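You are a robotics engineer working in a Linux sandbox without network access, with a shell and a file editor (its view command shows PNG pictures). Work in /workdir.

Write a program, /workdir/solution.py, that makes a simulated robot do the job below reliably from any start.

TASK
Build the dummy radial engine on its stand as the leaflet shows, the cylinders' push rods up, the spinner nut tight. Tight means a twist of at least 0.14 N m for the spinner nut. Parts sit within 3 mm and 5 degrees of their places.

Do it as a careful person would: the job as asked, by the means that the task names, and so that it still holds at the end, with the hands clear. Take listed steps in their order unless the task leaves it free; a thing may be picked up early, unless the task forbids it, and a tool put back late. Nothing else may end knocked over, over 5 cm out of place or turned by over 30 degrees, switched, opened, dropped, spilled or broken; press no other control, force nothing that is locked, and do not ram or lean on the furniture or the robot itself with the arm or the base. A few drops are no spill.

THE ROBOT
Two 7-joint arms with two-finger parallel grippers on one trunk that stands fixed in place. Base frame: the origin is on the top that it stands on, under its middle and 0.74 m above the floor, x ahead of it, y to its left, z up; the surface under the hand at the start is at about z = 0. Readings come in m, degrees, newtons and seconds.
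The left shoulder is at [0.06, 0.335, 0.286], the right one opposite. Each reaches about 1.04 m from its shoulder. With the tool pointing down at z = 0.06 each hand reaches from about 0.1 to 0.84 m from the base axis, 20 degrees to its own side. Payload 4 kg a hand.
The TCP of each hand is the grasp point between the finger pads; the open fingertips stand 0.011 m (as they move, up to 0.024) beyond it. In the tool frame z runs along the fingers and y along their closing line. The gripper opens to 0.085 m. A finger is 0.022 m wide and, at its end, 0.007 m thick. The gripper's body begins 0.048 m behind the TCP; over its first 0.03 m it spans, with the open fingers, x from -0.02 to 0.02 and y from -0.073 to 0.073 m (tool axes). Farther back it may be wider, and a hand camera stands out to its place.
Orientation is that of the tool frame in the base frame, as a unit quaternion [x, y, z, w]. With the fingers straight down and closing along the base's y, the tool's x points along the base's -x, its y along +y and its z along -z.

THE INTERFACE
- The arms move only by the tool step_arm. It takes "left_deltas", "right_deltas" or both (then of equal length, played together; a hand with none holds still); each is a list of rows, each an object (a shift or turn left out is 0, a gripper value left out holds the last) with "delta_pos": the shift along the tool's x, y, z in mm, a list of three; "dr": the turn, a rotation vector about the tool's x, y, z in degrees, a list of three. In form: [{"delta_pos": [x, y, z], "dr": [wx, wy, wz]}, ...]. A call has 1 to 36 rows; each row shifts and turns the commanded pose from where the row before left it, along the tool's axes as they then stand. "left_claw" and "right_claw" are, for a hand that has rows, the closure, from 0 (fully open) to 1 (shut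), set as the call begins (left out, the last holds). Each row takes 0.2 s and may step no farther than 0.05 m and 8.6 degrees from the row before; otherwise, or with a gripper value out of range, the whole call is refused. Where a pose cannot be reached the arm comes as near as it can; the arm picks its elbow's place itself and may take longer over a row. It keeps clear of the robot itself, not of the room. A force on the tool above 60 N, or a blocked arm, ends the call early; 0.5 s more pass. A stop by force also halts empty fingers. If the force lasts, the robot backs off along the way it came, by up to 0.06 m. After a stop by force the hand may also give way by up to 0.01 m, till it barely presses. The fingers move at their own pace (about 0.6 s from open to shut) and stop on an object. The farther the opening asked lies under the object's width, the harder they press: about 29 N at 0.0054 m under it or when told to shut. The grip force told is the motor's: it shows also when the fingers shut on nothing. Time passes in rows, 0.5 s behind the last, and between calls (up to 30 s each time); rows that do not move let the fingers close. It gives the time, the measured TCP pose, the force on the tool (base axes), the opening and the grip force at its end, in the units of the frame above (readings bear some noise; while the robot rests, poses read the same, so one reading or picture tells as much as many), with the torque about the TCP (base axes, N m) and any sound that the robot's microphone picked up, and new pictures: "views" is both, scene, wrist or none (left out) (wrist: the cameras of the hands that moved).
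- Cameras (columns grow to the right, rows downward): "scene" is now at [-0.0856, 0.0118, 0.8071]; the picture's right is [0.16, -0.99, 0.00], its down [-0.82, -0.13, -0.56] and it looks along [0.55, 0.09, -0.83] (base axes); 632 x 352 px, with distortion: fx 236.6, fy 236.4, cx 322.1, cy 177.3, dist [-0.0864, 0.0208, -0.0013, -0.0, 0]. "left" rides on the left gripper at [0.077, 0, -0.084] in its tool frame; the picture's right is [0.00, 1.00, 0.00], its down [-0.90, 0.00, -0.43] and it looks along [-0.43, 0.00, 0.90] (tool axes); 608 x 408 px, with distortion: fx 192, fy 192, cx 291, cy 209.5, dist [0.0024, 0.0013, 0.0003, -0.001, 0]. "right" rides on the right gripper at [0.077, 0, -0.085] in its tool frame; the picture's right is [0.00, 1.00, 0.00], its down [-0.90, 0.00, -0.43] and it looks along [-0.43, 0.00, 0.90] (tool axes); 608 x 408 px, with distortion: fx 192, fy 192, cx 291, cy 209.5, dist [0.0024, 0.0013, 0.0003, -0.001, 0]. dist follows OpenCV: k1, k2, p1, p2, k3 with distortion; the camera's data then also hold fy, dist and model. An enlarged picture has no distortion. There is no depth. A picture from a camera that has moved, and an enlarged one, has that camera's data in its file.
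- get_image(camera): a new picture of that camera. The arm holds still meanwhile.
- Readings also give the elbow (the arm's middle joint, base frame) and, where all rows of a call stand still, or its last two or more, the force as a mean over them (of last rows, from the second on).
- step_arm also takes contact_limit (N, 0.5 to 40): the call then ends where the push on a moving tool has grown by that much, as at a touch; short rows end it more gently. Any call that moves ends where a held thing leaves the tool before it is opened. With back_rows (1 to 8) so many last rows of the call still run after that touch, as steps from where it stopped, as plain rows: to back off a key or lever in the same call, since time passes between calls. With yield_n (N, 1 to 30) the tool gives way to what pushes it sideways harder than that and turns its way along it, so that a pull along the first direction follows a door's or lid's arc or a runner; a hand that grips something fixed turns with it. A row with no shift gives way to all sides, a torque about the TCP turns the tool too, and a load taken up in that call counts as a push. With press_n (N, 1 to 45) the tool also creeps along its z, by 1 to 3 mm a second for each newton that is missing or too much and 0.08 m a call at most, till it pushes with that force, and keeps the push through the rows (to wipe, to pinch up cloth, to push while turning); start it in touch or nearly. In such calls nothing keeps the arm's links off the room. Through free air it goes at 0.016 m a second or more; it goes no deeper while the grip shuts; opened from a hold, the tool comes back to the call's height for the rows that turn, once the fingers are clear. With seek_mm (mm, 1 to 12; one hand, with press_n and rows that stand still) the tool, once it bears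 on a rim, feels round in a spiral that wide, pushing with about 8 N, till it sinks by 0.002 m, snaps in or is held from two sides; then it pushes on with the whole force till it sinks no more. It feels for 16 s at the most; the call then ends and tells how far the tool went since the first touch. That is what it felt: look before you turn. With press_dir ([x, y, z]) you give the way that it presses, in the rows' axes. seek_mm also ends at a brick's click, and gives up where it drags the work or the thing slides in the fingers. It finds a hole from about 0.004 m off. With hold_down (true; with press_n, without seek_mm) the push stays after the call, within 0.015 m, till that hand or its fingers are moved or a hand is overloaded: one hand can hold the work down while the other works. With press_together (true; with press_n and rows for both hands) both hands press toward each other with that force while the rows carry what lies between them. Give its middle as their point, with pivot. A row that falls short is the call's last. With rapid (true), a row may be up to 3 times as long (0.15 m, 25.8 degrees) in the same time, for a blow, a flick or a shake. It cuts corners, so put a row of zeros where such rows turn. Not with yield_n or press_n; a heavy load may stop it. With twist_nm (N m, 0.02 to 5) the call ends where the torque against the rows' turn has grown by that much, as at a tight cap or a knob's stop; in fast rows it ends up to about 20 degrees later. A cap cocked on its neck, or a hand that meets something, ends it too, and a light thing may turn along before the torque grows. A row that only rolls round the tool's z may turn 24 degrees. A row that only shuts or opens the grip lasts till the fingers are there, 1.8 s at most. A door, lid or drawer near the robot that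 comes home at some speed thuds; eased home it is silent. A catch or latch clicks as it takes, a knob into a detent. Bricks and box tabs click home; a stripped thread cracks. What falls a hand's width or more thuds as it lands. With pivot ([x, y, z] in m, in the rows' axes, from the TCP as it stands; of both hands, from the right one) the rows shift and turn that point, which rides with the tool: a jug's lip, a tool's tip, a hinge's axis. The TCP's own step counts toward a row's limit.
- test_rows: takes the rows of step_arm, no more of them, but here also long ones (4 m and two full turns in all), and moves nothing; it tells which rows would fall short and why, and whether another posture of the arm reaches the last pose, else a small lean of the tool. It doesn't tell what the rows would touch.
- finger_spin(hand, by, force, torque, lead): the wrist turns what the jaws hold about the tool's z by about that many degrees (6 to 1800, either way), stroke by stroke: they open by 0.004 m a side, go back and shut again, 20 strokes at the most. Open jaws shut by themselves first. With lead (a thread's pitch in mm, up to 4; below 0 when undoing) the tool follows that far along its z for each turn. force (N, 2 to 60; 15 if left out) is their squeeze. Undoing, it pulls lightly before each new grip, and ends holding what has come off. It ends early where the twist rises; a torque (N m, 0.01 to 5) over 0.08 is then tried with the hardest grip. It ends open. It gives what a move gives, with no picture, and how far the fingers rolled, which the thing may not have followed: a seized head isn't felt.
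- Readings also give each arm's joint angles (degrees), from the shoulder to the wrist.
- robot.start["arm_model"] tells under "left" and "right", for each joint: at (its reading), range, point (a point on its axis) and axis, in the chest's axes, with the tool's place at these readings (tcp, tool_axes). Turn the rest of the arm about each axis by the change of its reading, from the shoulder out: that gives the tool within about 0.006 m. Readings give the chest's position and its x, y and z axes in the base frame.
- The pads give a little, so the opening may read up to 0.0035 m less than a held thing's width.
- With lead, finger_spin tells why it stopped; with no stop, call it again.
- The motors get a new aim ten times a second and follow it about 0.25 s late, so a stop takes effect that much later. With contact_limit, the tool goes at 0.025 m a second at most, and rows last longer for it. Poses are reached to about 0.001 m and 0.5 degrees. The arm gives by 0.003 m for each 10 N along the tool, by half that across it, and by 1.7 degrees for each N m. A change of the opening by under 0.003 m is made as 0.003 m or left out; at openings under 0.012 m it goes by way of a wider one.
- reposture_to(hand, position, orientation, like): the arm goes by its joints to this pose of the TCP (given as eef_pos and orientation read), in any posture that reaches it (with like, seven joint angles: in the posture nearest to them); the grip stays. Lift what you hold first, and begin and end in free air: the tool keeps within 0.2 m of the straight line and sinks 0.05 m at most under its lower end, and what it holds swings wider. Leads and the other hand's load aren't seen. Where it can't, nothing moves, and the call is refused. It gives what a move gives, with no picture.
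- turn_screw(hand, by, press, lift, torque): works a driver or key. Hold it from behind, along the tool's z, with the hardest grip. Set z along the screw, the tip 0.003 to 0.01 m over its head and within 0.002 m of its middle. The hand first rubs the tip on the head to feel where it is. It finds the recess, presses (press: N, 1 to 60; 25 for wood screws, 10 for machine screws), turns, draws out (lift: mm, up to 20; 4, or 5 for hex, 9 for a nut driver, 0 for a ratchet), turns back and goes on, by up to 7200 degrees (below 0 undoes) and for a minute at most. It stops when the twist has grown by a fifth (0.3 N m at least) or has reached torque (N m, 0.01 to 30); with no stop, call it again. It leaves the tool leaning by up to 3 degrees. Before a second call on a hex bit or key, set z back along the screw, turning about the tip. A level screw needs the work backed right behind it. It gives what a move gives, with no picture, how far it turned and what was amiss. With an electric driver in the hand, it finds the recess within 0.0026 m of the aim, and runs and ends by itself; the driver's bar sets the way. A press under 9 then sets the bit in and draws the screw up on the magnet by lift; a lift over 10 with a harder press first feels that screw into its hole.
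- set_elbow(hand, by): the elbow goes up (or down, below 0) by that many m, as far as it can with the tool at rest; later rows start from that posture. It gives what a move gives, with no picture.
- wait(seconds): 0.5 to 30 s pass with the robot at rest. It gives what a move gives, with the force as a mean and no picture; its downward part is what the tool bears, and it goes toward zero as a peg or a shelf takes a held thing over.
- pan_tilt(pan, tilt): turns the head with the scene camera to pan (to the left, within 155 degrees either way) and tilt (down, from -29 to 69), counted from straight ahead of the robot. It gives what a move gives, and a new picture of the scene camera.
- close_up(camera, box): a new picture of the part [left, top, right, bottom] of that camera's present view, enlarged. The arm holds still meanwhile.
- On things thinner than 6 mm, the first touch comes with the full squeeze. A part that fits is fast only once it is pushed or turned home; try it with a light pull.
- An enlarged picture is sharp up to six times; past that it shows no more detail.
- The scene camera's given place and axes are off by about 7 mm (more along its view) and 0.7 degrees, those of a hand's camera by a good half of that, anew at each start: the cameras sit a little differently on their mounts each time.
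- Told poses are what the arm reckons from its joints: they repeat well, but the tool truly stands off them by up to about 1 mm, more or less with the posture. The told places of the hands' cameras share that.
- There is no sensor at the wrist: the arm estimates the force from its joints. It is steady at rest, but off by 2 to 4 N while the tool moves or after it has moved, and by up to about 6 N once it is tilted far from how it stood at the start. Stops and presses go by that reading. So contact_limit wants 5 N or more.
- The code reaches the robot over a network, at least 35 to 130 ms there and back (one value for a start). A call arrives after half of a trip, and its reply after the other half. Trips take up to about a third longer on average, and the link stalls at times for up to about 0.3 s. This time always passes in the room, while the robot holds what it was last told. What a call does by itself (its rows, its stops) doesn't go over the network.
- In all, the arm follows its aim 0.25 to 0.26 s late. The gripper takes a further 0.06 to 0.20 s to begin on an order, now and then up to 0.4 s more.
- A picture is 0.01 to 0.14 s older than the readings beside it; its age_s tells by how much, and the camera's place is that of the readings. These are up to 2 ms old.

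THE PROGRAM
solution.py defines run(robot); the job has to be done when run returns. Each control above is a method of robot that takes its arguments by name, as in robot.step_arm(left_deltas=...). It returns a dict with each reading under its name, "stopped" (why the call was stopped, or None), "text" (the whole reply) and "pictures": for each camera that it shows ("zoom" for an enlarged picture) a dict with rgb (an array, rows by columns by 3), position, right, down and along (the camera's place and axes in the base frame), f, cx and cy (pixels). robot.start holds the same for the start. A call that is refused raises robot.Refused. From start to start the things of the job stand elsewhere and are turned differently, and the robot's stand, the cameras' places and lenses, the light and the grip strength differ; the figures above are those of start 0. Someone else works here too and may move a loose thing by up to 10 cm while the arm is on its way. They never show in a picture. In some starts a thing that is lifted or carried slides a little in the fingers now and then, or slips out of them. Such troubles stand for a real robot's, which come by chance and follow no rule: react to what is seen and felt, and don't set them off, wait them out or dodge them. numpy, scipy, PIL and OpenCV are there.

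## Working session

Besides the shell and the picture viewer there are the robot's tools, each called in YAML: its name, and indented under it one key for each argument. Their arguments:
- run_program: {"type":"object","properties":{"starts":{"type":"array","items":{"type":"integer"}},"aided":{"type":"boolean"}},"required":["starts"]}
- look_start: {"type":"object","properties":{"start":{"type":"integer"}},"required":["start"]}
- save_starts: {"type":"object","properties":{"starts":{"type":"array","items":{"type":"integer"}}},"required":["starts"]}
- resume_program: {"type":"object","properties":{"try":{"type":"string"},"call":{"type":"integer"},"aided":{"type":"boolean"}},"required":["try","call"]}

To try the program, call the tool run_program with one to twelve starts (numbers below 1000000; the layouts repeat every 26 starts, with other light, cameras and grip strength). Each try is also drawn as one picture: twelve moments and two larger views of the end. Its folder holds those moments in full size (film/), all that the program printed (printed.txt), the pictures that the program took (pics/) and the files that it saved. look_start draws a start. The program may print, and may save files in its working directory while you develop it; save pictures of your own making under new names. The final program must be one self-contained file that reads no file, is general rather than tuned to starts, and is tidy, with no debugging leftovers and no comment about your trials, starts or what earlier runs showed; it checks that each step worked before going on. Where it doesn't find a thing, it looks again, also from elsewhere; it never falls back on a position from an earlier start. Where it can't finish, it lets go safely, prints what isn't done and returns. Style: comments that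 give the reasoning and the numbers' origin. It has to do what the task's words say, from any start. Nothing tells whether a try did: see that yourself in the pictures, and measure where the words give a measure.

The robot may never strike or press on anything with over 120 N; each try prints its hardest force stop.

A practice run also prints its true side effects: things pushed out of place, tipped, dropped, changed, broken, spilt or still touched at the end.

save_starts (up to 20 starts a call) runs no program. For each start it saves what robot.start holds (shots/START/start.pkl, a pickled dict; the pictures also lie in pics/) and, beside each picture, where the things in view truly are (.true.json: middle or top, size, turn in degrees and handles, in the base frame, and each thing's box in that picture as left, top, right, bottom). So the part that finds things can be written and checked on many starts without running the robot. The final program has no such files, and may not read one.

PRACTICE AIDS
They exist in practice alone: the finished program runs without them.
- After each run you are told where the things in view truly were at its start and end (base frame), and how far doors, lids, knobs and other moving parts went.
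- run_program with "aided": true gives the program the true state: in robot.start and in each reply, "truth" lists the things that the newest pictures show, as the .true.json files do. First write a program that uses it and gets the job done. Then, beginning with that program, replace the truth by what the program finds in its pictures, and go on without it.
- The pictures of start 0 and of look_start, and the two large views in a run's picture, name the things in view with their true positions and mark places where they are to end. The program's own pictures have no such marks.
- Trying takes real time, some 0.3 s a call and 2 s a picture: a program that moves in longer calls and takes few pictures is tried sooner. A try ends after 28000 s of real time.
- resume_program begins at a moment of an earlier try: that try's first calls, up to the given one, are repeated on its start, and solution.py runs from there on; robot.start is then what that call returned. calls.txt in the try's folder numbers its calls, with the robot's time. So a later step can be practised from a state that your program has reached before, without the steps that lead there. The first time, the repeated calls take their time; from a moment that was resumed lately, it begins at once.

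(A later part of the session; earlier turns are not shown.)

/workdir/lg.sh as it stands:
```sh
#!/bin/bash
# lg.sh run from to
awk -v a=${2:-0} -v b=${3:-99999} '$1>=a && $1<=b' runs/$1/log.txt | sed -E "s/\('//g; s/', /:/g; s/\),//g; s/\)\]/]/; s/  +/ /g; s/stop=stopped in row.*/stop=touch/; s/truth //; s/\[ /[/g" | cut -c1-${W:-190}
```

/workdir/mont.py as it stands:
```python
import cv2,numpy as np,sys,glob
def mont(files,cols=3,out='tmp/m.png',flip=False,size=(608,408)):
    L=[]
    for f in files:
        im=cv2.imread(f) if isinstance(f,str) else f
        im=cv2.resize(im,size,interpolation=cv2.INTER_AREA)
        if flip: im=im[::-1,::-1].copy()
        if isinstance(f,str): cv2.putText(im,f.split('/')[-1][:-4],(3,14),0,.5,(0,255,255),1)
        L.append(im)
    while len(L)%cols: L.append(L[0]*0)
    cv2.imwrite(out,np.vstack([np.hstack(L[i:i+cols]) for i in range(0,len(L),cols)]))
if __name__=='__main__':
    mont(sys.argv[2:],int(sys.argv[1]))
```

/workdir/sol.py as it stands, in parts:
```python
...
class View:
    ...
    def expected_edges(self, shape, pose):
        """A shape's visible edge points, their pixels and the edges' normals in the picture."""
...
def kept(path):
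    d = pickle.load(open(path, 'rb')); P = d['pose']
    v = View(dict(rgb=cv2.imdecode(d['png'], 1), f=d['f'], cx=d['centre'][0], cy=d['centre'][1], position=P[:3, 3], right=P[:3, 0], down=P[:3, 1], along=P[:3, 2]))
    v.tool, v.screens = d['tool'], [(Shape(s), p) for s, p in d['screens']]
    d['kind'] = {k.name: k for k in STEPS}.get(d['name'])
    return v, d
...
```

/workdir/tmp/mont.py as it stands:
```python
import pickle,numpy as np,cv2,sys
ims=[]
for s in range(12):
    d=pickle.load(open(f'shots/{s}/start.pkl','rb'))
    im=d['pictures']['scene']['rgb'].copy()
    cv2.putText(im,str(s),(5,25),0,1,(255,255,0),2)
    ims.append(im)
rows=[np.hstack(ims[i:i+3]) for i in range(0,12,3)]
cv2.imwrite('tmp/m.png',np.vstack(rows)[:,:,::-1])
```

```bash
cd /workdir && ./lg.sh 019_start2 0 76 | cut -c1-170| head -50; ./lg.sh 019_start2 289 430;  ./lg.sh 019_start2 627 660
```

```text
4 leaflet 1.57
50 calibrated left [0.96, 0.95, 0.91, 0.9, 0.95, 0.95] [0.32 0.8 0. ] [76.74 -0.02 -83.8 ] [[-0.61 -1.12 -5.56] [-0.05 0.14 -0.07]] [[464.16 171.41 43.07] [-0.01 0.01 134
54 survey 1 14
54 found 2 cylinder yaw 107 up 1.00 m 2.05 [0.367 0.108 0.015] [cyl:2.95 spi:2.18 spi:2.08] finned c d=[-0.6 0.1 0.4] yaw 108.0 tilt 0
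54 found 3 cover yaw -0 up 1.00 m 2.38 [0.622 0.218 0.015] [cov:3.28 cyl:1.52 spi:1.4] crankcas d=[0.4 -0.8 0. ] yaw 62.0 tilt 0
54 found 4 washer yaw -0 up 1.00 m 2.49 [0.681 0.298 0.016] [was:3.19 spi:2.02 was:1.92] propelle d=[0.5 -1.3 -0. ] yaw 26.0 tilt 0
54 found 5 drive hub yaw 0 up 1.00 m 2.56 [0.581 0.293 0.006] [dri:3.46 spi:3.08 spi:2.35] drive hu d=[0.6 -1.2 -0. ] yaw -170.0 tilt 0
54 found 6 spinner nut yaw -149 up -0.16 m 1.59 [0.272 0.186 0.013] [spi:2.49 spi:2.44 cyl:2.41] finned c d=[10.6 13.5 -2.3] yaw 35.0 tilt 0
54 found 7 cylinder yaw 129 up 1.00 m 2.21 [0.391 -0. 0.015] [cyl:3.11 spi:2.25 spi:2.22] finned c d=[-1.1 -0. 0.4] yaw 130.0 tilt 0
54 found 8 propeller yaw 54 up 1.00 m 1.83 [0.652 0.086 0.006] [pro:2.71 cyl:1.71 cyl:1.46] wooden p d=[0. -1.2 -0. ] yaw -125.0 tilt 0
54 found 9 spinner nut yaw -0 up -0.16 m 1.94 [0.756 0.196 0.013] [spi:2.84 spi:2.8 spi:2.66] spinner d=[1.1 -4.2 -0.3] yaw -163.0 tilt 90
54 found 10 cylinder yaw 125 up 1.00 m 2.10 [0.225 0.078 0.015] [cyl:3.0 spi:2.24 spi:2.24] finned c d=[-0.1 1.2 0.4] yaw 125.0 tilt 0
54 found 11 cylinder yaw 70 up 1.00 m 2.28 [0.267 -0.109 0.015] [cyl:3.18 spi:2.59 spi:2.54] finned c d=[-0.9 1.4 0.4] yaw 70.0 tilt 0
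54 found 12 cylinder yaw 31 up 1.00 m 2.33 [0.19 -0.055 0.015] [cyl:3.23 spi:2.56 spi:2.5] finned c d=[-0.8 1.5 0.4] yaw 31.0 tilt 0
54 found 13 ignition ring yaw 0 up 1.00 m 2.50 [0.768 0.409 0.005] [ign:3.4] ignition d=[0.8 -1.6 0. ] yaw 94.0 tilt 0
54 found 14 cylinder yaw -109 up 1.00 m 2.27 [0.28 -0.264 0.015] [cyl:3.17 spi:2.47 spi:2.46] finned c d=[-1.8 0.7 0.4] yaw -108.0 tilt 0
54 found 15 None [-0.027 -0.143 0.012] [] finned c d=[-217.6 -86.2 -3. ] yaw 31.0 tilt 0
75 survey 16 7
75 found 17 None [0.405 0.112 0.012] [] finned c d=[36.7 3.6 -3. ] yaw 108.0 tilt 0
75 found 18 cylinder yaw 108 up 1.00 m 2.09 [0.351 0.112 0.015] [cyl:2.97 spi:2.58 spi:2.44] finned c d=[-17.2 3.6 0.4] yaw 108.0 tilt 0
75 found 19 None [0.389 0.189 0.012] [] finned c d=[21.4 80.9 -3. ] yaw 108.0 tilt 0
75 found 20 drive hub yaw -0 up 1.00 m 2.29 [0.557 0.293 0.006] [dri:3.19 spi:2.87 cyl:2.48] drive hu d=[-23.5 -0.9 -0. ] yaw -170.0 tilt 0
75 found 21 propeller yaw 54 up 1.00 m 1.87 [0.626 0.091 0.006] [pro:2.77 cyl:1.67 cyl:1.56] wooden p d=[-25.5 4. 0. ] yaw -125.0 tilt 0
75 found 22 cover yaw 0 up 1.00 m 2.21 [0.598 0.22 0.015] [cov:3.11 spi:2.39 spi:2.37] crankcas d=[-24.5 1. -0. ] yaw 62.0 tilt 0
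75 found 23 spinner nut yaw -159 up 0.00 m 1.90 [0.725 0.197 0.013] [spi:2.8 spi:2.77 spi:2.66] spinner d=[-30.1 -2.6 -0. ] yaw -163.0 tilt 90
75 found 24 None [0.625 0.294 0.012] [] drive hu d=[45.3 -0.2 6. ] yaw -170.0 tilt 0
75 found 25 washer yaw -0 up 1.00 m 1.83 [0.666 0.303 0.002] [was:2.73 was:2.71] propelle d=[-13.7 4. -14. ] yaw 26.0 tilt 0
75 found 26 ignition ring yaw 0 up 1.00 m 2.14 [0.735 0.407 0.005] [ign:3.0] ignition d=[-32.4 -3.6 0. ] yaw 94.0 tilt 0
75 found 27 None [0.089 0.598 0.012] [cyl:1.56 cyl:1.45 cyl:1.42] finned c d=[-171.5 425.1 -3. ] yaw 35.0 tilt 0
75 found 28 None [-0.014 -0.156 0.012] [] finned c d=[-204.9 -99.4 -3. ] yaw 31.0 tilt 0
75 PLAN cylinder left [0.351 0.112 0.015] span 63 leans [0.] play 0.016 cost 84 fetch 
289 FITTED 56 cylinder 0.81 [[0.04 -0.28 -0.12] [-0.35 -0.28 0.1 ]] finned c d=[-0.8 -1. 0.3] yaw -71.0 tilt 0
292 gone drive hub [0.557 0.293 0.006]
292 gone propeller [0.626 0.091 0.006]
292 gone cover [0.598 0.22 0.015]
292 gone spinner nut [0.725 0.197 0.013]
292 gone ignition ring [0.735 0.407 0.005]
292 survey 57 1
292 found 58 None [-0.027 -0.143 0.012] [] finned c d=[-287.7 -316.2 -3. ] yaw 35.0 tilt 0
296 survey 59 0
305 survey 60 6
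305 found 61 None [0.389 0.189 0.012] [cyl:1.48 cyl:1.43 cyl:1.35] finned c d=[-16.8 24.2 -47. ] yaw -174.0 tilt 0
305 found 62 cylinder yaw 36 up 1.00 m 2.16 [0.247 0.176 0.015] [cyl:3.06 spi:2.8 spi:2.75] finned c d=[-13.6 2.6 0.4] yaw 35.0 tilt 0
305 found 63 propeller yaw 54 up 1.00 m 1.88 [0.626 0.091 0.006] [pro:2.78 cyl:1.59 cyl:1.58] wooden p d=[-25.6 4. 0. ] yaw -125.0 tilt 0
305 found 64 spinner nut yaw -157 up 0.00 m 1.87 [0.726 0.197 0.013] [spi:2.77 spi:2.73 spi:2.62] spinner d=[-29.2 -2.8 -0. ] yaw -163.0 tilt 90
305 found 65 None [0.625 0.294 0.012] [] drive hu d=[45.3 -0.2 6. ] yaw -170.0 tilt 0
305 found 66 drive hub yaw -0 up 1.00 m 2.29 [0.557 0.293 0.006] [dri:3.19 spi:2.54 spi:2.38] drive hu d=[-23.2 -0.9 -0. ] yaw -170.0 tilt 0
305 found 67 ignition ring yaw 0 up 1.00 m 1.99 [0.734 0.407 0.005] [ign:2.82] ignition d=[-33.2 -4.4 0. ] yaw 94.0 tilt 0
305 found 68 None [0.09 0.598 0.012] [cyl:1.5 cyl:1.45 cyl:1.4] finned c d=[-171.1 425. -3. ] yaw 35.0 tilt 0
305 found 69 None [-0.014 -0.156 0.012] [] finned c d=[-274.9 -329.4 -3. ] yaw 35.0 tilt 0
305 PLAN cylinder right [0.247 0.176 0.015] span 26 leans [-0.] play 0.016 cost 95 fetch 
383 calibrated right [0.96, 0.95, 0.91, 0.9, 0.95, 0.95, 0.91, 0.86, 0.81, 0.88, 0.8, 0.81] [-0.62 -0.72 0. ] [76.95 -0.01 -85.29] [[-3.43 1.52 -0.56] [0.4 0.06 0.48]] [[464.86 170.76 44.46]
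388 survey 70 1
388 found 71 cylinder yaw 31 up 1.00 m 1.73 [0.262 0.171 0.015] [cyl:2.63 cyl:2.5 spi:2.48] finned c d=[1. -1.9 0.4] yaw 35.0 tilt 0
388 PLAN cylinder left [0.262 0.171 0.015] span 26 leans [0.] play 0.016 cost 69 fetch 
406 survey 72 1
406 found 73 cylinder yaw 38 up 1.00 m 1.70 [0.261 0.173 0.015] [cyl:2.6 spi:2.28 cyl:2.28] finned c d=[0.4 0. 0.4] yaw 35.0 tilt 0
406 PLAN cylinder left [0.261 0.173 0.015] span 26 leans [-0.] play 0.016 cost 9 
418 survey 74 1
418 found 75 cylinder yaw 33 up 1.00 m 2.06 [0.262 0.173 0.015] [cyl:2.96 spi:2.22 spi:2.19] finned c d=[0.5 -0.1 0.4] yaw 35.0 tilt 0
418 PLAN cylinder left [0.262 0.173 0.015] span 26 leans [0.] play 0.016 cost 52 fetch 
422 survey 76 1
422 found 77 cylinder yaw 33 up 1.00 m 2.01 [0.262 0.173 0.015] [cyl:2.91 spi:2.25 spi:2.23] finned c d=[0.8 -0.1 0.4] yaw 35.0 tilt 0
422 PLAN cylinder left [0.262 0.173 0.015] span 26 leans [0.] play 0.016 cost 52 fetch 
425 survey 78 1
425 found 79 cylinder yaw 33 up 1.00 m 2.04 [0.262 0.173 0.015] [cyl:2.94 spi:2.21 spi:2.19] finned c d=[0.5 -0.3 0.4] yaw 35.0 tilt 0
425 PLAN cylinder left [0.262 0.173 0.015] span 26 leans [-0.] play 0.016 cost 52 fetch 
428 survey 80 1
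428 found 81 cylinder yaw 33 up 1.00 m 2.01 [0.262 0.173 0.015] [cyl:2.91 spi:2.29 spi:2.2] finned c d=[0.6 -0.3 0.4] yaw 35.0 tilt 0
428 PRINT Setback: the cylinder cannot be made out from close by.
628 PLAN propeller left [0.652 0.086 0.006] span 24 leans [0.] play 0.016 cost 0 
631 survey 119 1
631 found 120 propeller yaw 55 up 1.00 m 1.61 [0.658 0.093 0.006] [pro:2.49] wooden p d=[6.4 5.8 0. ] yaw -125.0 tilt 0
637 shut z=26.2 off=[[-0.11 -0.16 -0.07] [0.05 -0.1 0.04]] F=[-0.5 -0.8 0.6] w=0.0 stop=None
637 PRINT Setback: the fingers missed the propeller.
644 survey 121 1
644 found 122 propeller yaw 51 up 1.00 m 1.84 [0.655 0.137 0.006] [pro:2.73] wooden p d=[-1.2 -0.9 -0. ] yaw -129.0 tilt 0
644 PLAN propeller left [0.655 0.137 0.006] span 24 leans [-0.] play 0.016 cost 3 
650 survey 123 1
650 found 124 propeller yaw 51 up 1.00 m 1.67 [0.662 0.143 0.006] [pro:2.56] wooden p d=[5.5 4.8 0. ] yaw -129.0 tilt 0
656 shut z=26.1 off=[[0.28 -0.38 0.03] [-0.1 -0.05 0.06]] F=[0.4 -1.1 1.6] w=24.0 stop=None
```

```bash
cd /workdir && cat > ovk.py <<'E'
import sys,glob
from sol import *
from mont import mont
def ov(run,n):
    f=glob.glob(f'runs/{run}/[kv]{int(n):03d}_*')[0]
    if f.endswith('jpg'): im=cv2.imread(f)
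    else:
        v,d=kept(f); im=v.rgb[...,::-1].copy()
        for key,col in (('guess',(0,255,255)),('fit',(255,0,255))):
            if d['kind'] and d.get(key) is not None:
                for u in v.expected_edges(d['kind'].shape,d[key])[1]: cv2.circle(im,tuple(np.clip(u,-999,9999).round().astype(int)),0,col,-1)
        if d['kind'] is None and 'blob' in d:
            cv2.drawContours(im,cv2.findContours(cv2.imdecode(d['blob'],0),cv2.RETR_EXTERNAL,cv2.CHAIN_APPROX_NONE)[0],-1,(0,0,255),1)
    cv2.putText(im,f'{run} {n}',(3,14),0,.5,(0,255,255),1); return im
if __name__=='__main__':
    L=[]
    for a in sys.argv[1:]:
        if '_' in a: run=a
        else: L.append(ov(run,a))
    mont(L,min(3,len(L)) if len(L)!=4 else 2)
E
python ovk.py 019_start2 119 120 121 122 123 125
```

```text
(no output)
```

View /workdir/tmp/m.png

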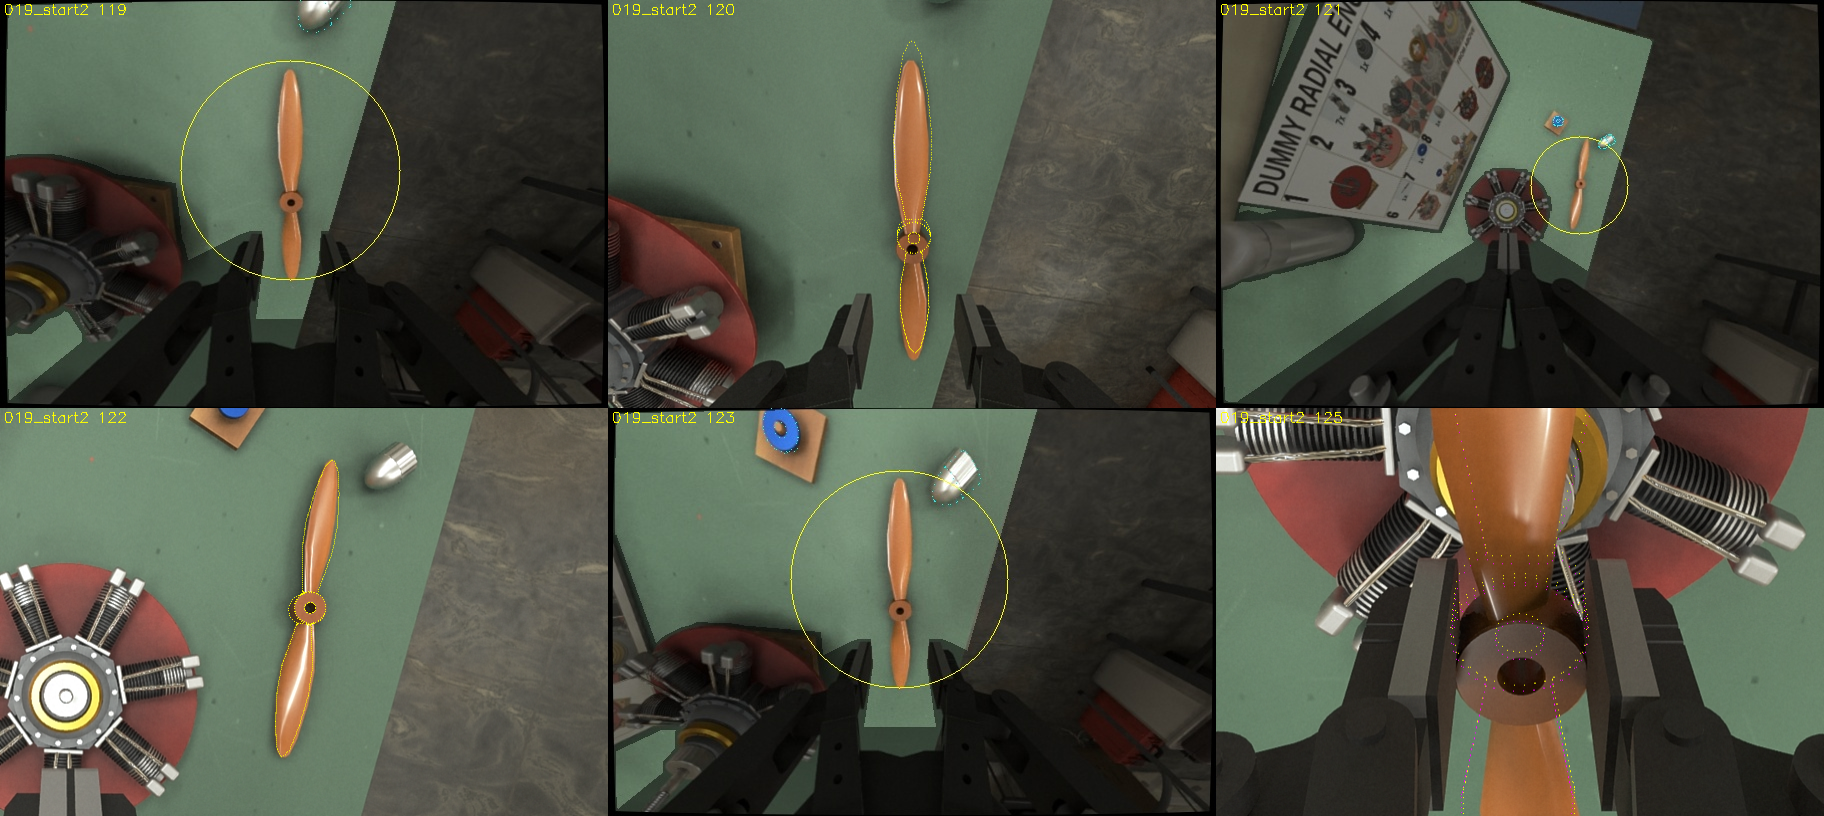

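```bash
cd /workdir && wc -l src/*.py dev_common.py && cat build.sh && cat src/a_head.py src/b_shapes.py
```

```text
   96 src/a_head.py
  250 src/b_shapes.py
  218 src/c_view.py
  334 src/d_arm.py
  102 src/e_cell.py
  241 src/f_survey.py
  198 src/g_plan.py
  312 src/h_job.py
   97 dev_common.py
 1848 total
#!/bin/bash
# usage: build.sh            -> dev build (logs)
#        build.sh hook.py    -> dev build + hook
#        build.sh final      -> final
cat src/*.py dev_common.py > sol.py
if [ "$1" = final ]; then cat src/*.py | grep -v '# DEV$' > solution.py; else cat src/*.py dev_common.py $1 > solution.py; fi
"""Build the dummy radial engine on its stand.

The leaflet's order: seven cylinders into the crankcase's slots (push rods up), then the cover,
the ignition ring, the drive hub, the propeller, the washer and the spinner nut.

The head camera finds the stand, the table, the leaflet and the wall behind it. A hand camera is
calibrated on the stand, and every part is found, measured in the fingers and checked in its place
by fitting a model of its edges to close-ups. Long moves are planned in joint space, since the
robot keeps clear of itself but not of the room.

Lengths are in m and poses are 4 x 4 matrices in the base frame, unless a comment says otherwise.
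"""
from contextlib import suppress
from functools import cache, cached_property, partial
from itertools import chain, islice, product

import cv2
import numpy as np
from numpy.linalg import inv, norm
from scipy.optimize import least_squares
from scipy.spatial import ConvexHull, KDTree
from scipy.spatial.transform import Rotation

MM = 1e-3
DEG = np.pi / 180
UP = np.array([0.0, 0.0, 1.0])


class Setback(Exception):
    """A step did not work; it may be tried again."""


class Unfinished(Exception):
    """The job cannot go on."""


# ---------------------------------------------------------------- poses

def frame(position=(0, 0, 0), rotation=np.eye(3)):
    pose = np.eye(4)
    pose[:3, :3], pose[:3, 3] = rotation, position
    return pose


def shift(x=0.0, y=0.0, z=0.0):
    return frame((x, y, z))


def about(axis, degrees):
    return frame(rotation=Rotation.from_euler(axis, degrees, degrees=True).as_matrix())


def nudge(step):
    """The pose of a shift (first three numbers) and a rotation vector (last three)."""
    return frame(step[:3], Rotation.from_rotvec(step[3:]).as_matrix())


def step_of(pose):
    """The inverse of nudge."""
    return np.r_[pose[:3, 3], Rotation.from_matrix(pose[:3, :3]).as_rotvec()]


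def between(start, end, stride, degrees):
    """Even steps along the straight way from one pose to another, the last being the end."""
    step = step_of(inv(start) @ end)
    count = int(max(norm(step[:3]) / stride, norm(step[3:]) / (degrees * DEG))) + 1
    return [start @ nudge(step * (k + 1) / count) for k in range(count)]


def apply(pose, points):
    return np.asarray(points) @ pose[:3, :3].T + pose[:3, 3]


def heading(vector):
    return np.degrees(np.arctan2(vector[1], vector[0]))


def heading_change(a, b):
    """The angle between two poses' turns, in degrees."""
    return norm(step_of(inv(a) @ b)[3:]) / DEG


def angle_between(a, b):
    return np.degrees(np.arctan2(norm(np.cross(a, b)), a @ b))


def off_segment(points, a, b):
    """Distance of points from the segment a-b; all three broadcast."""
    along = b - a
    share = ((points - a) * along).sum(-1) / np.maximum((along * along).sum(-1), 1e-12)
    return norm(points - a - np.clip(share, 0, 1)[..., None] * along, axis=-1)


FINGERS_DOWN = about('x', 180)      # the tool's z down, its x (the camera's side) along x
ON_ITS_SIDE = about('y', 90)        # lays a z axis along x


# ---------------------------------------------------------------- models of the things
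# All sizes are in mm and were measured by triangulation from close-ups of the kit.

def box(xs, ys, zs):
    return np.array([[x, y, z] for x in xs for y in ys for z in zs]) * MM


def lathe(*profile, sides=40):
    """Corners of a body of revolution about z, from (radius, height) pairs."""
    a = np.arange(sides) * 2 * np.pi / sides
    return np.vstack([np.column_stack([r * np.cos(a), r * np.sin(a), np.full(sides, z)])
                      for r, z in profile]) * MM


def rounded_box(xs, ys, zs, radius):
    ball = lathe(*[(radius * np.cos(a), radius * np.sin(a)) for a in np.linspace(-90, 90, 9) * DEG],
                 sides=16)
    core = box(*[(low + radius, high - radius) for low, high in (xs, ys, zs)])
    return (core[:, None] + ball).reshape(-1, 3)


class Shape:
    """Convex solids and the edges that a camera can see on them.

    rims are further circles about z as (radius, height, +1 or -1 for the side they face): the
    mouths of holes and seams, which convex solids cannot have.
    """

    def __init__(self, solids, rims=(), spacing=1.5 * MM):
        self.hulls, self.rims, self.spacing = [ConvexHull(corners) for corners in solids], rims, spacing
        self.solids = [hull.points[hull.vertices] for hull in self.hulls]
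        # The sides of each solid's bounding box count as faces too: that keeps gap() tight at sharp edges.
        sides = np.vstack([np.eye(3), -np.eye(3)])
        boxes = [np.column_stack([sides, -(solid @ sides.T).max(0)]) for solid in self.solids]
        self.planes = [np.unique(np.vstack([hull.equations, bounds]).round(6), axis=0)
                       for hull, bounds in zip(self.hulls, boxes)]
        corners = np.vstack(self.solids)
        self.middle, self.top = (corners.min(0) + corners.max(0)) / 2, corners[:, 2].max()
        self.radius = norm(corners - self.middle, axis=1).max()

    @cached_property
    def edges(self):
        """Points along all edges, their tangents and the normals of the two faces that meet there."""
        rows = [self._edges_of(k, hull) for k, hull in enumerate(self.hulls)]
        for radius, height, side in self.rims:
            rim = lathe((radius, height), sides=max(24, int(2 * np.pi * radius * MM / self.spacing)))
            tangent = np.cross(UP, rim) / (radius * MM)
            rows.append(np.hstack([rim, tangent, np.tile(side * UP, (len(rim), 1)), 0 * rim]))
        return np.split(np.vstack(rows), 4, axis=1)

    @cached_property
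    def cloud(self):
        """Points all over the shape, about 3 mm apart."""
        points = self.edges[0]
        return points[np.unique((points / (3 * MM)).round(), axis=0, return_index=True)[1]]

    def _edges_of(self, index, hull):
        rows, normals = [], hull.equations[:, :3]
        for i, (triangle, neighbours) in enumerate(zip(hull.simplices, hull.neighbors)):
            for corner, j in enumerate(neighbours):
                if i < j and normals[i] @ normals[j] < 0.9999:
                    a, b = hull.points[np.delete(triangle, corner)]
                    count = max(1, round(norm(b - a) / self.spacing))
                    rest = np.r_[(b - a) / norm(b - a), normals[i], normals[j]]
                    rows += [np.r_[a + (b - a) * (k + 0.5) / count, rest] for k in range(count)]
        rows = np.array(rows)
        for k, planes in enumerate(self.planes):
            if k != index:
                rows = rows[(rows[:, :3] @ planes[:, :3].T + planes[:, 3]).max(1) > 0.02 * MM]
        return rows

    def hides(self, eye, points):
        """Which points this shape hides from the eye (both in the shape's frame)."""
        rays = points - eye
        end = 1 - 0.3 * MM / norm(rays, axis=1)
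        hidden = np.zeros(len(points), bool)
        for planes in self.planes:
            rate = rays @ planes[:, :3].T + 1e-12
            at = -(planes[:, :3] @ eye + planes[:, 3] + 0.03 * MM) / rate
            enter, leave = np.where(rate < 0, at, 0).max(1), np.where(rate > 0, at, 1).min(1)
            hidden |= enter < np.minimum(leave, end)
        return hidden

    def edges_seen(self, eye):
        """Points and tangents of the outline and of the creases (over 30 degrees) in sight."""
        points, tangents, face_a, face_b = self.edges
        front_a, front_b = (((eye - points) * face).sum(1) > 0 for face in (face_a, face_b))
        crease = (face_a * face_b).sum(1) < 0.85
        index = np.flatnonzero((front_a != front_b) | (front_a & crease))
        index = index[~self.hides(eye, points[index])]
        return points[index], tangents[index]

    def gap(self, points):
        """A lower bound of the points' distance from the shape; negative inside it."""
        return np.min([(points @ planes[:, :3].T + planes[:, 3]).max(-1) for planes in self.planes], axis=0)


def fingertip(opening):
    """How far the fingertips stand beyond the TCP; they swing on links 57.5 mm long."""
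    return np.sqrt((57.5 * MM) ** 2 - (opening / 2 - 5.7 * MM) ** 2) - 33 * MM


def hand_shape(opening, camera=True):
    """Both fingers, the gripper's body and its camera, in the tool frame."""
    half, tip = opening / 2 / MM, fingertip(opening) / MM
    finger = np.vstack([box((-x, x), (half, y), (z,)) for x, y, z in
                        ((11, half + 8, tip), (11, half + 13, tip - 4), (20, half + 32, tip - 45),
                         (20, 69, -75), (20, 69, -95))])
    solids = [finger, finger * [1, -1, 1], box((-22, 22), (-45, 45), (-48, -200))]
    return Shape(solids + [box((-45, 100), (-55, 55), (-75, -200))] * camera)


def stand_shape():
    """Origin on the shaft's axis at the red plate's top, x through the middle of a slot.

    The crankcase is a heptagonal wall from 30 to 35 mm out and 24.5 mm high. Its slots are
    14.7 mm wide, chamfered at the mouth, and end 6 mm over the plate.
    """
    mitre = np.tan(np.pi / 7)
    solids = [lathe((92, -4), (92, 0), sides=96), lathe((4, 0), (4, 91.8), (3, 96), sides=24)]
    for k in range(7):
        for side in (1, -1):
            post = [[r, side * t, z] for r in (30, 35.1) for t, z in
                    ((7.35, 0), (7.35, 23.15), (8.7, 24.5), (r * mitre, 24.5), (r * mitre, 0))]
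            solids.append(apply(about('z', k * 360 / 7), np.array(post) * MM))
        solids.append(apply(about('z', k * 360 / 7), box((30, 35.1), (-7.35, 7.35), (0, 6))))
    return Shape(solids, spacing=2.5 * MM)


def cylinder_shape():
    """Origin in the neck between the two flanges, x toward the head, the push rods on top."""
    rod = apply(ON_ITS_SIDE, lathe((1, 0), sides=12))
    solids = [box((-5.55, -3.15), (-9.9, 9.9), (-9.7, 9.7)),
              box((3.2, 5.75), (-12.85, 12.85), (-12.7, 12.7)),
              apply(ON_ITS_SIDE, lathe((7, -3.15), (7, 3.2), sides=24)),
              apply(ON_ITS_SIDE, lathe((12.6, 5.75), (12.6, 46.5), sides=24))]
    for side in (1, -1):
        solids.append(rounded_box((44.75, 57.65), (2.8, 11.15), (5.4, 18.1), 2.5) * [1, side, 1])
        ends = np.array([[8.7, side * 4.2, 14.2], [44.75, side * 6.6, 15.3]]) * MM
        solids.append(np.vstack([rod + end for end in ends]))
    return Shape(solids)


def disc(radius, height, chamfer):
    return lathe((radius - chamfer, 0), (radius, chamfer), (radius, height - chamfer),
                 (radius - chamfer, height))


def disc_shape(radius, height, chamfer, bore=4.2):
    return Shape([disc(radius, height, chamfer)], [(bore, height, 1), (bore, 0, -1)])


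def ring_shape():
    """Put together from wedges, so that the table shows through it."""
    profile = (16.5, 0), (21, 0), (23, 2), (23, 8), (21, 10), (16.5, 10), (15.4, 8.9), (15.4, 1.1)
    corners = lathe(*profile, sides=24).reshape(len(profile), 24, 3)
    return Shape([corners[:, [k - 1, k]].reshape(-1, 3) for k in range(24)])


def cover_shape():
    return Shape([lathe((34.5, 0), (34.5, 4), sides=64), lathe((28.4, 4), (24, 14)),
                  lathe((15, 14), (15, 28.8), (13.8, 30))], [(4.2, 30, 1), (4.2, 0, -1)])


def propeller_shape():
    """The hub, and the blades along x as flat outlines at half its height."""
    outline = ((12, 5.5), (45, 11.5), (65, 12), (90, 9), (108, 5), (114, 1))
    blade = np.array([[r, side * half, z] for r, half in outline
                      for side in (1, -1) for z in (5.9, 6.1)]) * MM
    return Shape([disc(12, 12, 0.4), blade, blade * [-1, 1, 1]], [(4.2, 12, 1), (4.2, 0, -1)])


def nut_shape():
    """A fluted collar 15 mm high under a dome."""
    profile = ((13, 0), (13, 15), (12.4, 19.5), (10.4, 25), (7.6, 29), (4, 31.8), (1, 33))
    return Shape([lathe(*profile, sides=32)], [(4.2, 0, -1), (13.1, 15, 1), (13.1, 15, -1)])


class Kind:
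    """One kind of part.

    rests: the turns in which it can lie, the usual ones first; usual: how many those are.
    grips: ways to hold it for fitting, best first, as (a point on the tool's axis, the fingers'
        closing line, their span), all in the part's frame; spare_grips: ways only to move it.
    floor: how low the fingertips may reach beside it while it is upright.
    seat: its height over the plate on the finished engine.
    """

    def __init__(self, name, shape, colour, floor, seat, rests, grips, spare_grips=(), usual=1):
        self.name, self.shape, self.colour, self.usual = name, shape, colour, usual
        self.floor, self.seat, self.grips, self.spare_grips = floor * MM, seat * MM, grips, list(spare_grips)
        self.rests = [frame(rest[:3, 3]) @ self.lying(rest) for rest in rests]
        # Spheres that enclose it; a long part takes a row of small ones.
        self.balls = ([(shape.middle, shape.radius)] if shape.radius < 0.05 else
                      [(shape.middle + [x, 0, 0], 0.022) for x in np.linspace(-0.1, 0.1, 7)])

    def lying(self, turn, place=(0, 0)):
        """The pose in which it is turned so and touches the table, with its middle over a place."""
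        pose = frame(rotation=turn[:3, :3])
        lowest = apply(pose, np.vstack(self.shape.solids))[:, 2].min()
        return frame(np.r_[place[:2] - apply(pose, self.shape.middle)[:2], -lowest]) @ pose


def grip(point, line, span):
    return np.array(point) * MM, np.array(line), span * MM


def all_round(height, span):
    return [grip((0, 0, height), about('z', turn)[:3, 1], span) for turn in range(0, 360, 15)]


def aslant(shape):
    """Grips between the two outermost corners along lines in the y-z plane."""
    corners = np.vstack(shape.solids)
    lines = [about('x', turn)[:3, 1] for turn in range(0, 360, 20) if turn % 180]
    return [((corners[(corners @ line).argmax()] + corners[(corners @ line).argmin()]) / 2, line, np.ptp(corners @ line))
            for line in lines]


UPRIGHT, PEG_HEIGHT = np.eye(4), 14 * MM
CYLINDER = Kind('cylinder', cylinder_shape(), 'grey', -8, 13.6,
                [UPRIGHT, about('x', 90), about('x', -90), about('x', 180) @ about('y', 6), about('y', -90)],
                [grip((x, 0, 0), (0, 1, 0), 25.5) for x in (24, 31, 17)],
                [grip((x, 0, 0), (0, -1, 0), 25.5) for x in (24, 31, 17, 10, 40)]
                + [grip((x, 0, 0), (0, 1, 0), 25.5) for x in (10, 40)]
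                + [grip((26, 0, 5), (way, 0, 0), 63.2) for way in (1, -1)])
COVER = Kind('cover', cover_shape(), 'grey', 17, 24.5, [UPRIGHT, about('x', 180)], all_round(30, 30))
RING = Kind('ignition ring', ring_shape(), 'gold', 2, 38.5, [UPRIGHT], all_round(16, 46))
HUB = Kind('drive hub', disc_shape(13, 12, 0.4), 'grey', 2, 54.5, [UPRIGHT, ON_ITS_SIDE], all_round(15, 26))
PROPELLER = Kind('propeller', propeller_shape(), 'wood', 2, 66.5, [UPRIGHT], all_round(16, 24)[::12],
                 [grip((side * x, 0, 10), (0, way, 0), span) for x, span in ((55, 23), (75, 22), (90, 19))
                  for side in (1, -1) for way in (1, -1)])
WASHER = Kind('washer', disc_shape(12, 4, 0.4), 'blue', -3.5, 78.5, [shift(z=PEG_HEIGHT), UPRIGHT],
              all_round(11, 24), usual=2)
NUT = Kind('spinner nut', nut_shape(), 'grey', 3, 82.5, [ON_ITS_SIDE, about('y', 99), UPRIGHT], all_round(14, 26),
           aslant(nut_shape()), usual=3)
STEPS = [CYLINDER] * 7 + [COVER, RING, HUB, PROPELLER, WASHER, NUT]

STAND = stand_shape()
PLATE_HEIGHT, PLATE_RADIUS = 43 * MM, 92 * MM
WALL_TOP, SHAFT_TOP = 24.5 * MM, 96 * MM

PLATE = Shape(STAND.solids[:1])
FOOT = Shape([box((-66, 66), (-66, 66), (-43, -31))])       # the board under the plate
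PEG = Shape([lathe((36, 0), (36, 5)), lathe((9, 5), (9, 14), (4, 22))])        # the washer's holder

# The leaflet is an A3 board that leans back on a prop; its origin is the middle of its lower edge and it faces +y.
LEAFLET = Shape([np.array([[x, y, z] for x in (-210, 210) for y, z in section]) * MM for section in
                 (((0, 0), (-151, 267), (-5, 0)), ((0, 0), (-103, 182), (-193, 0)))], spacing=10 * MM)
```

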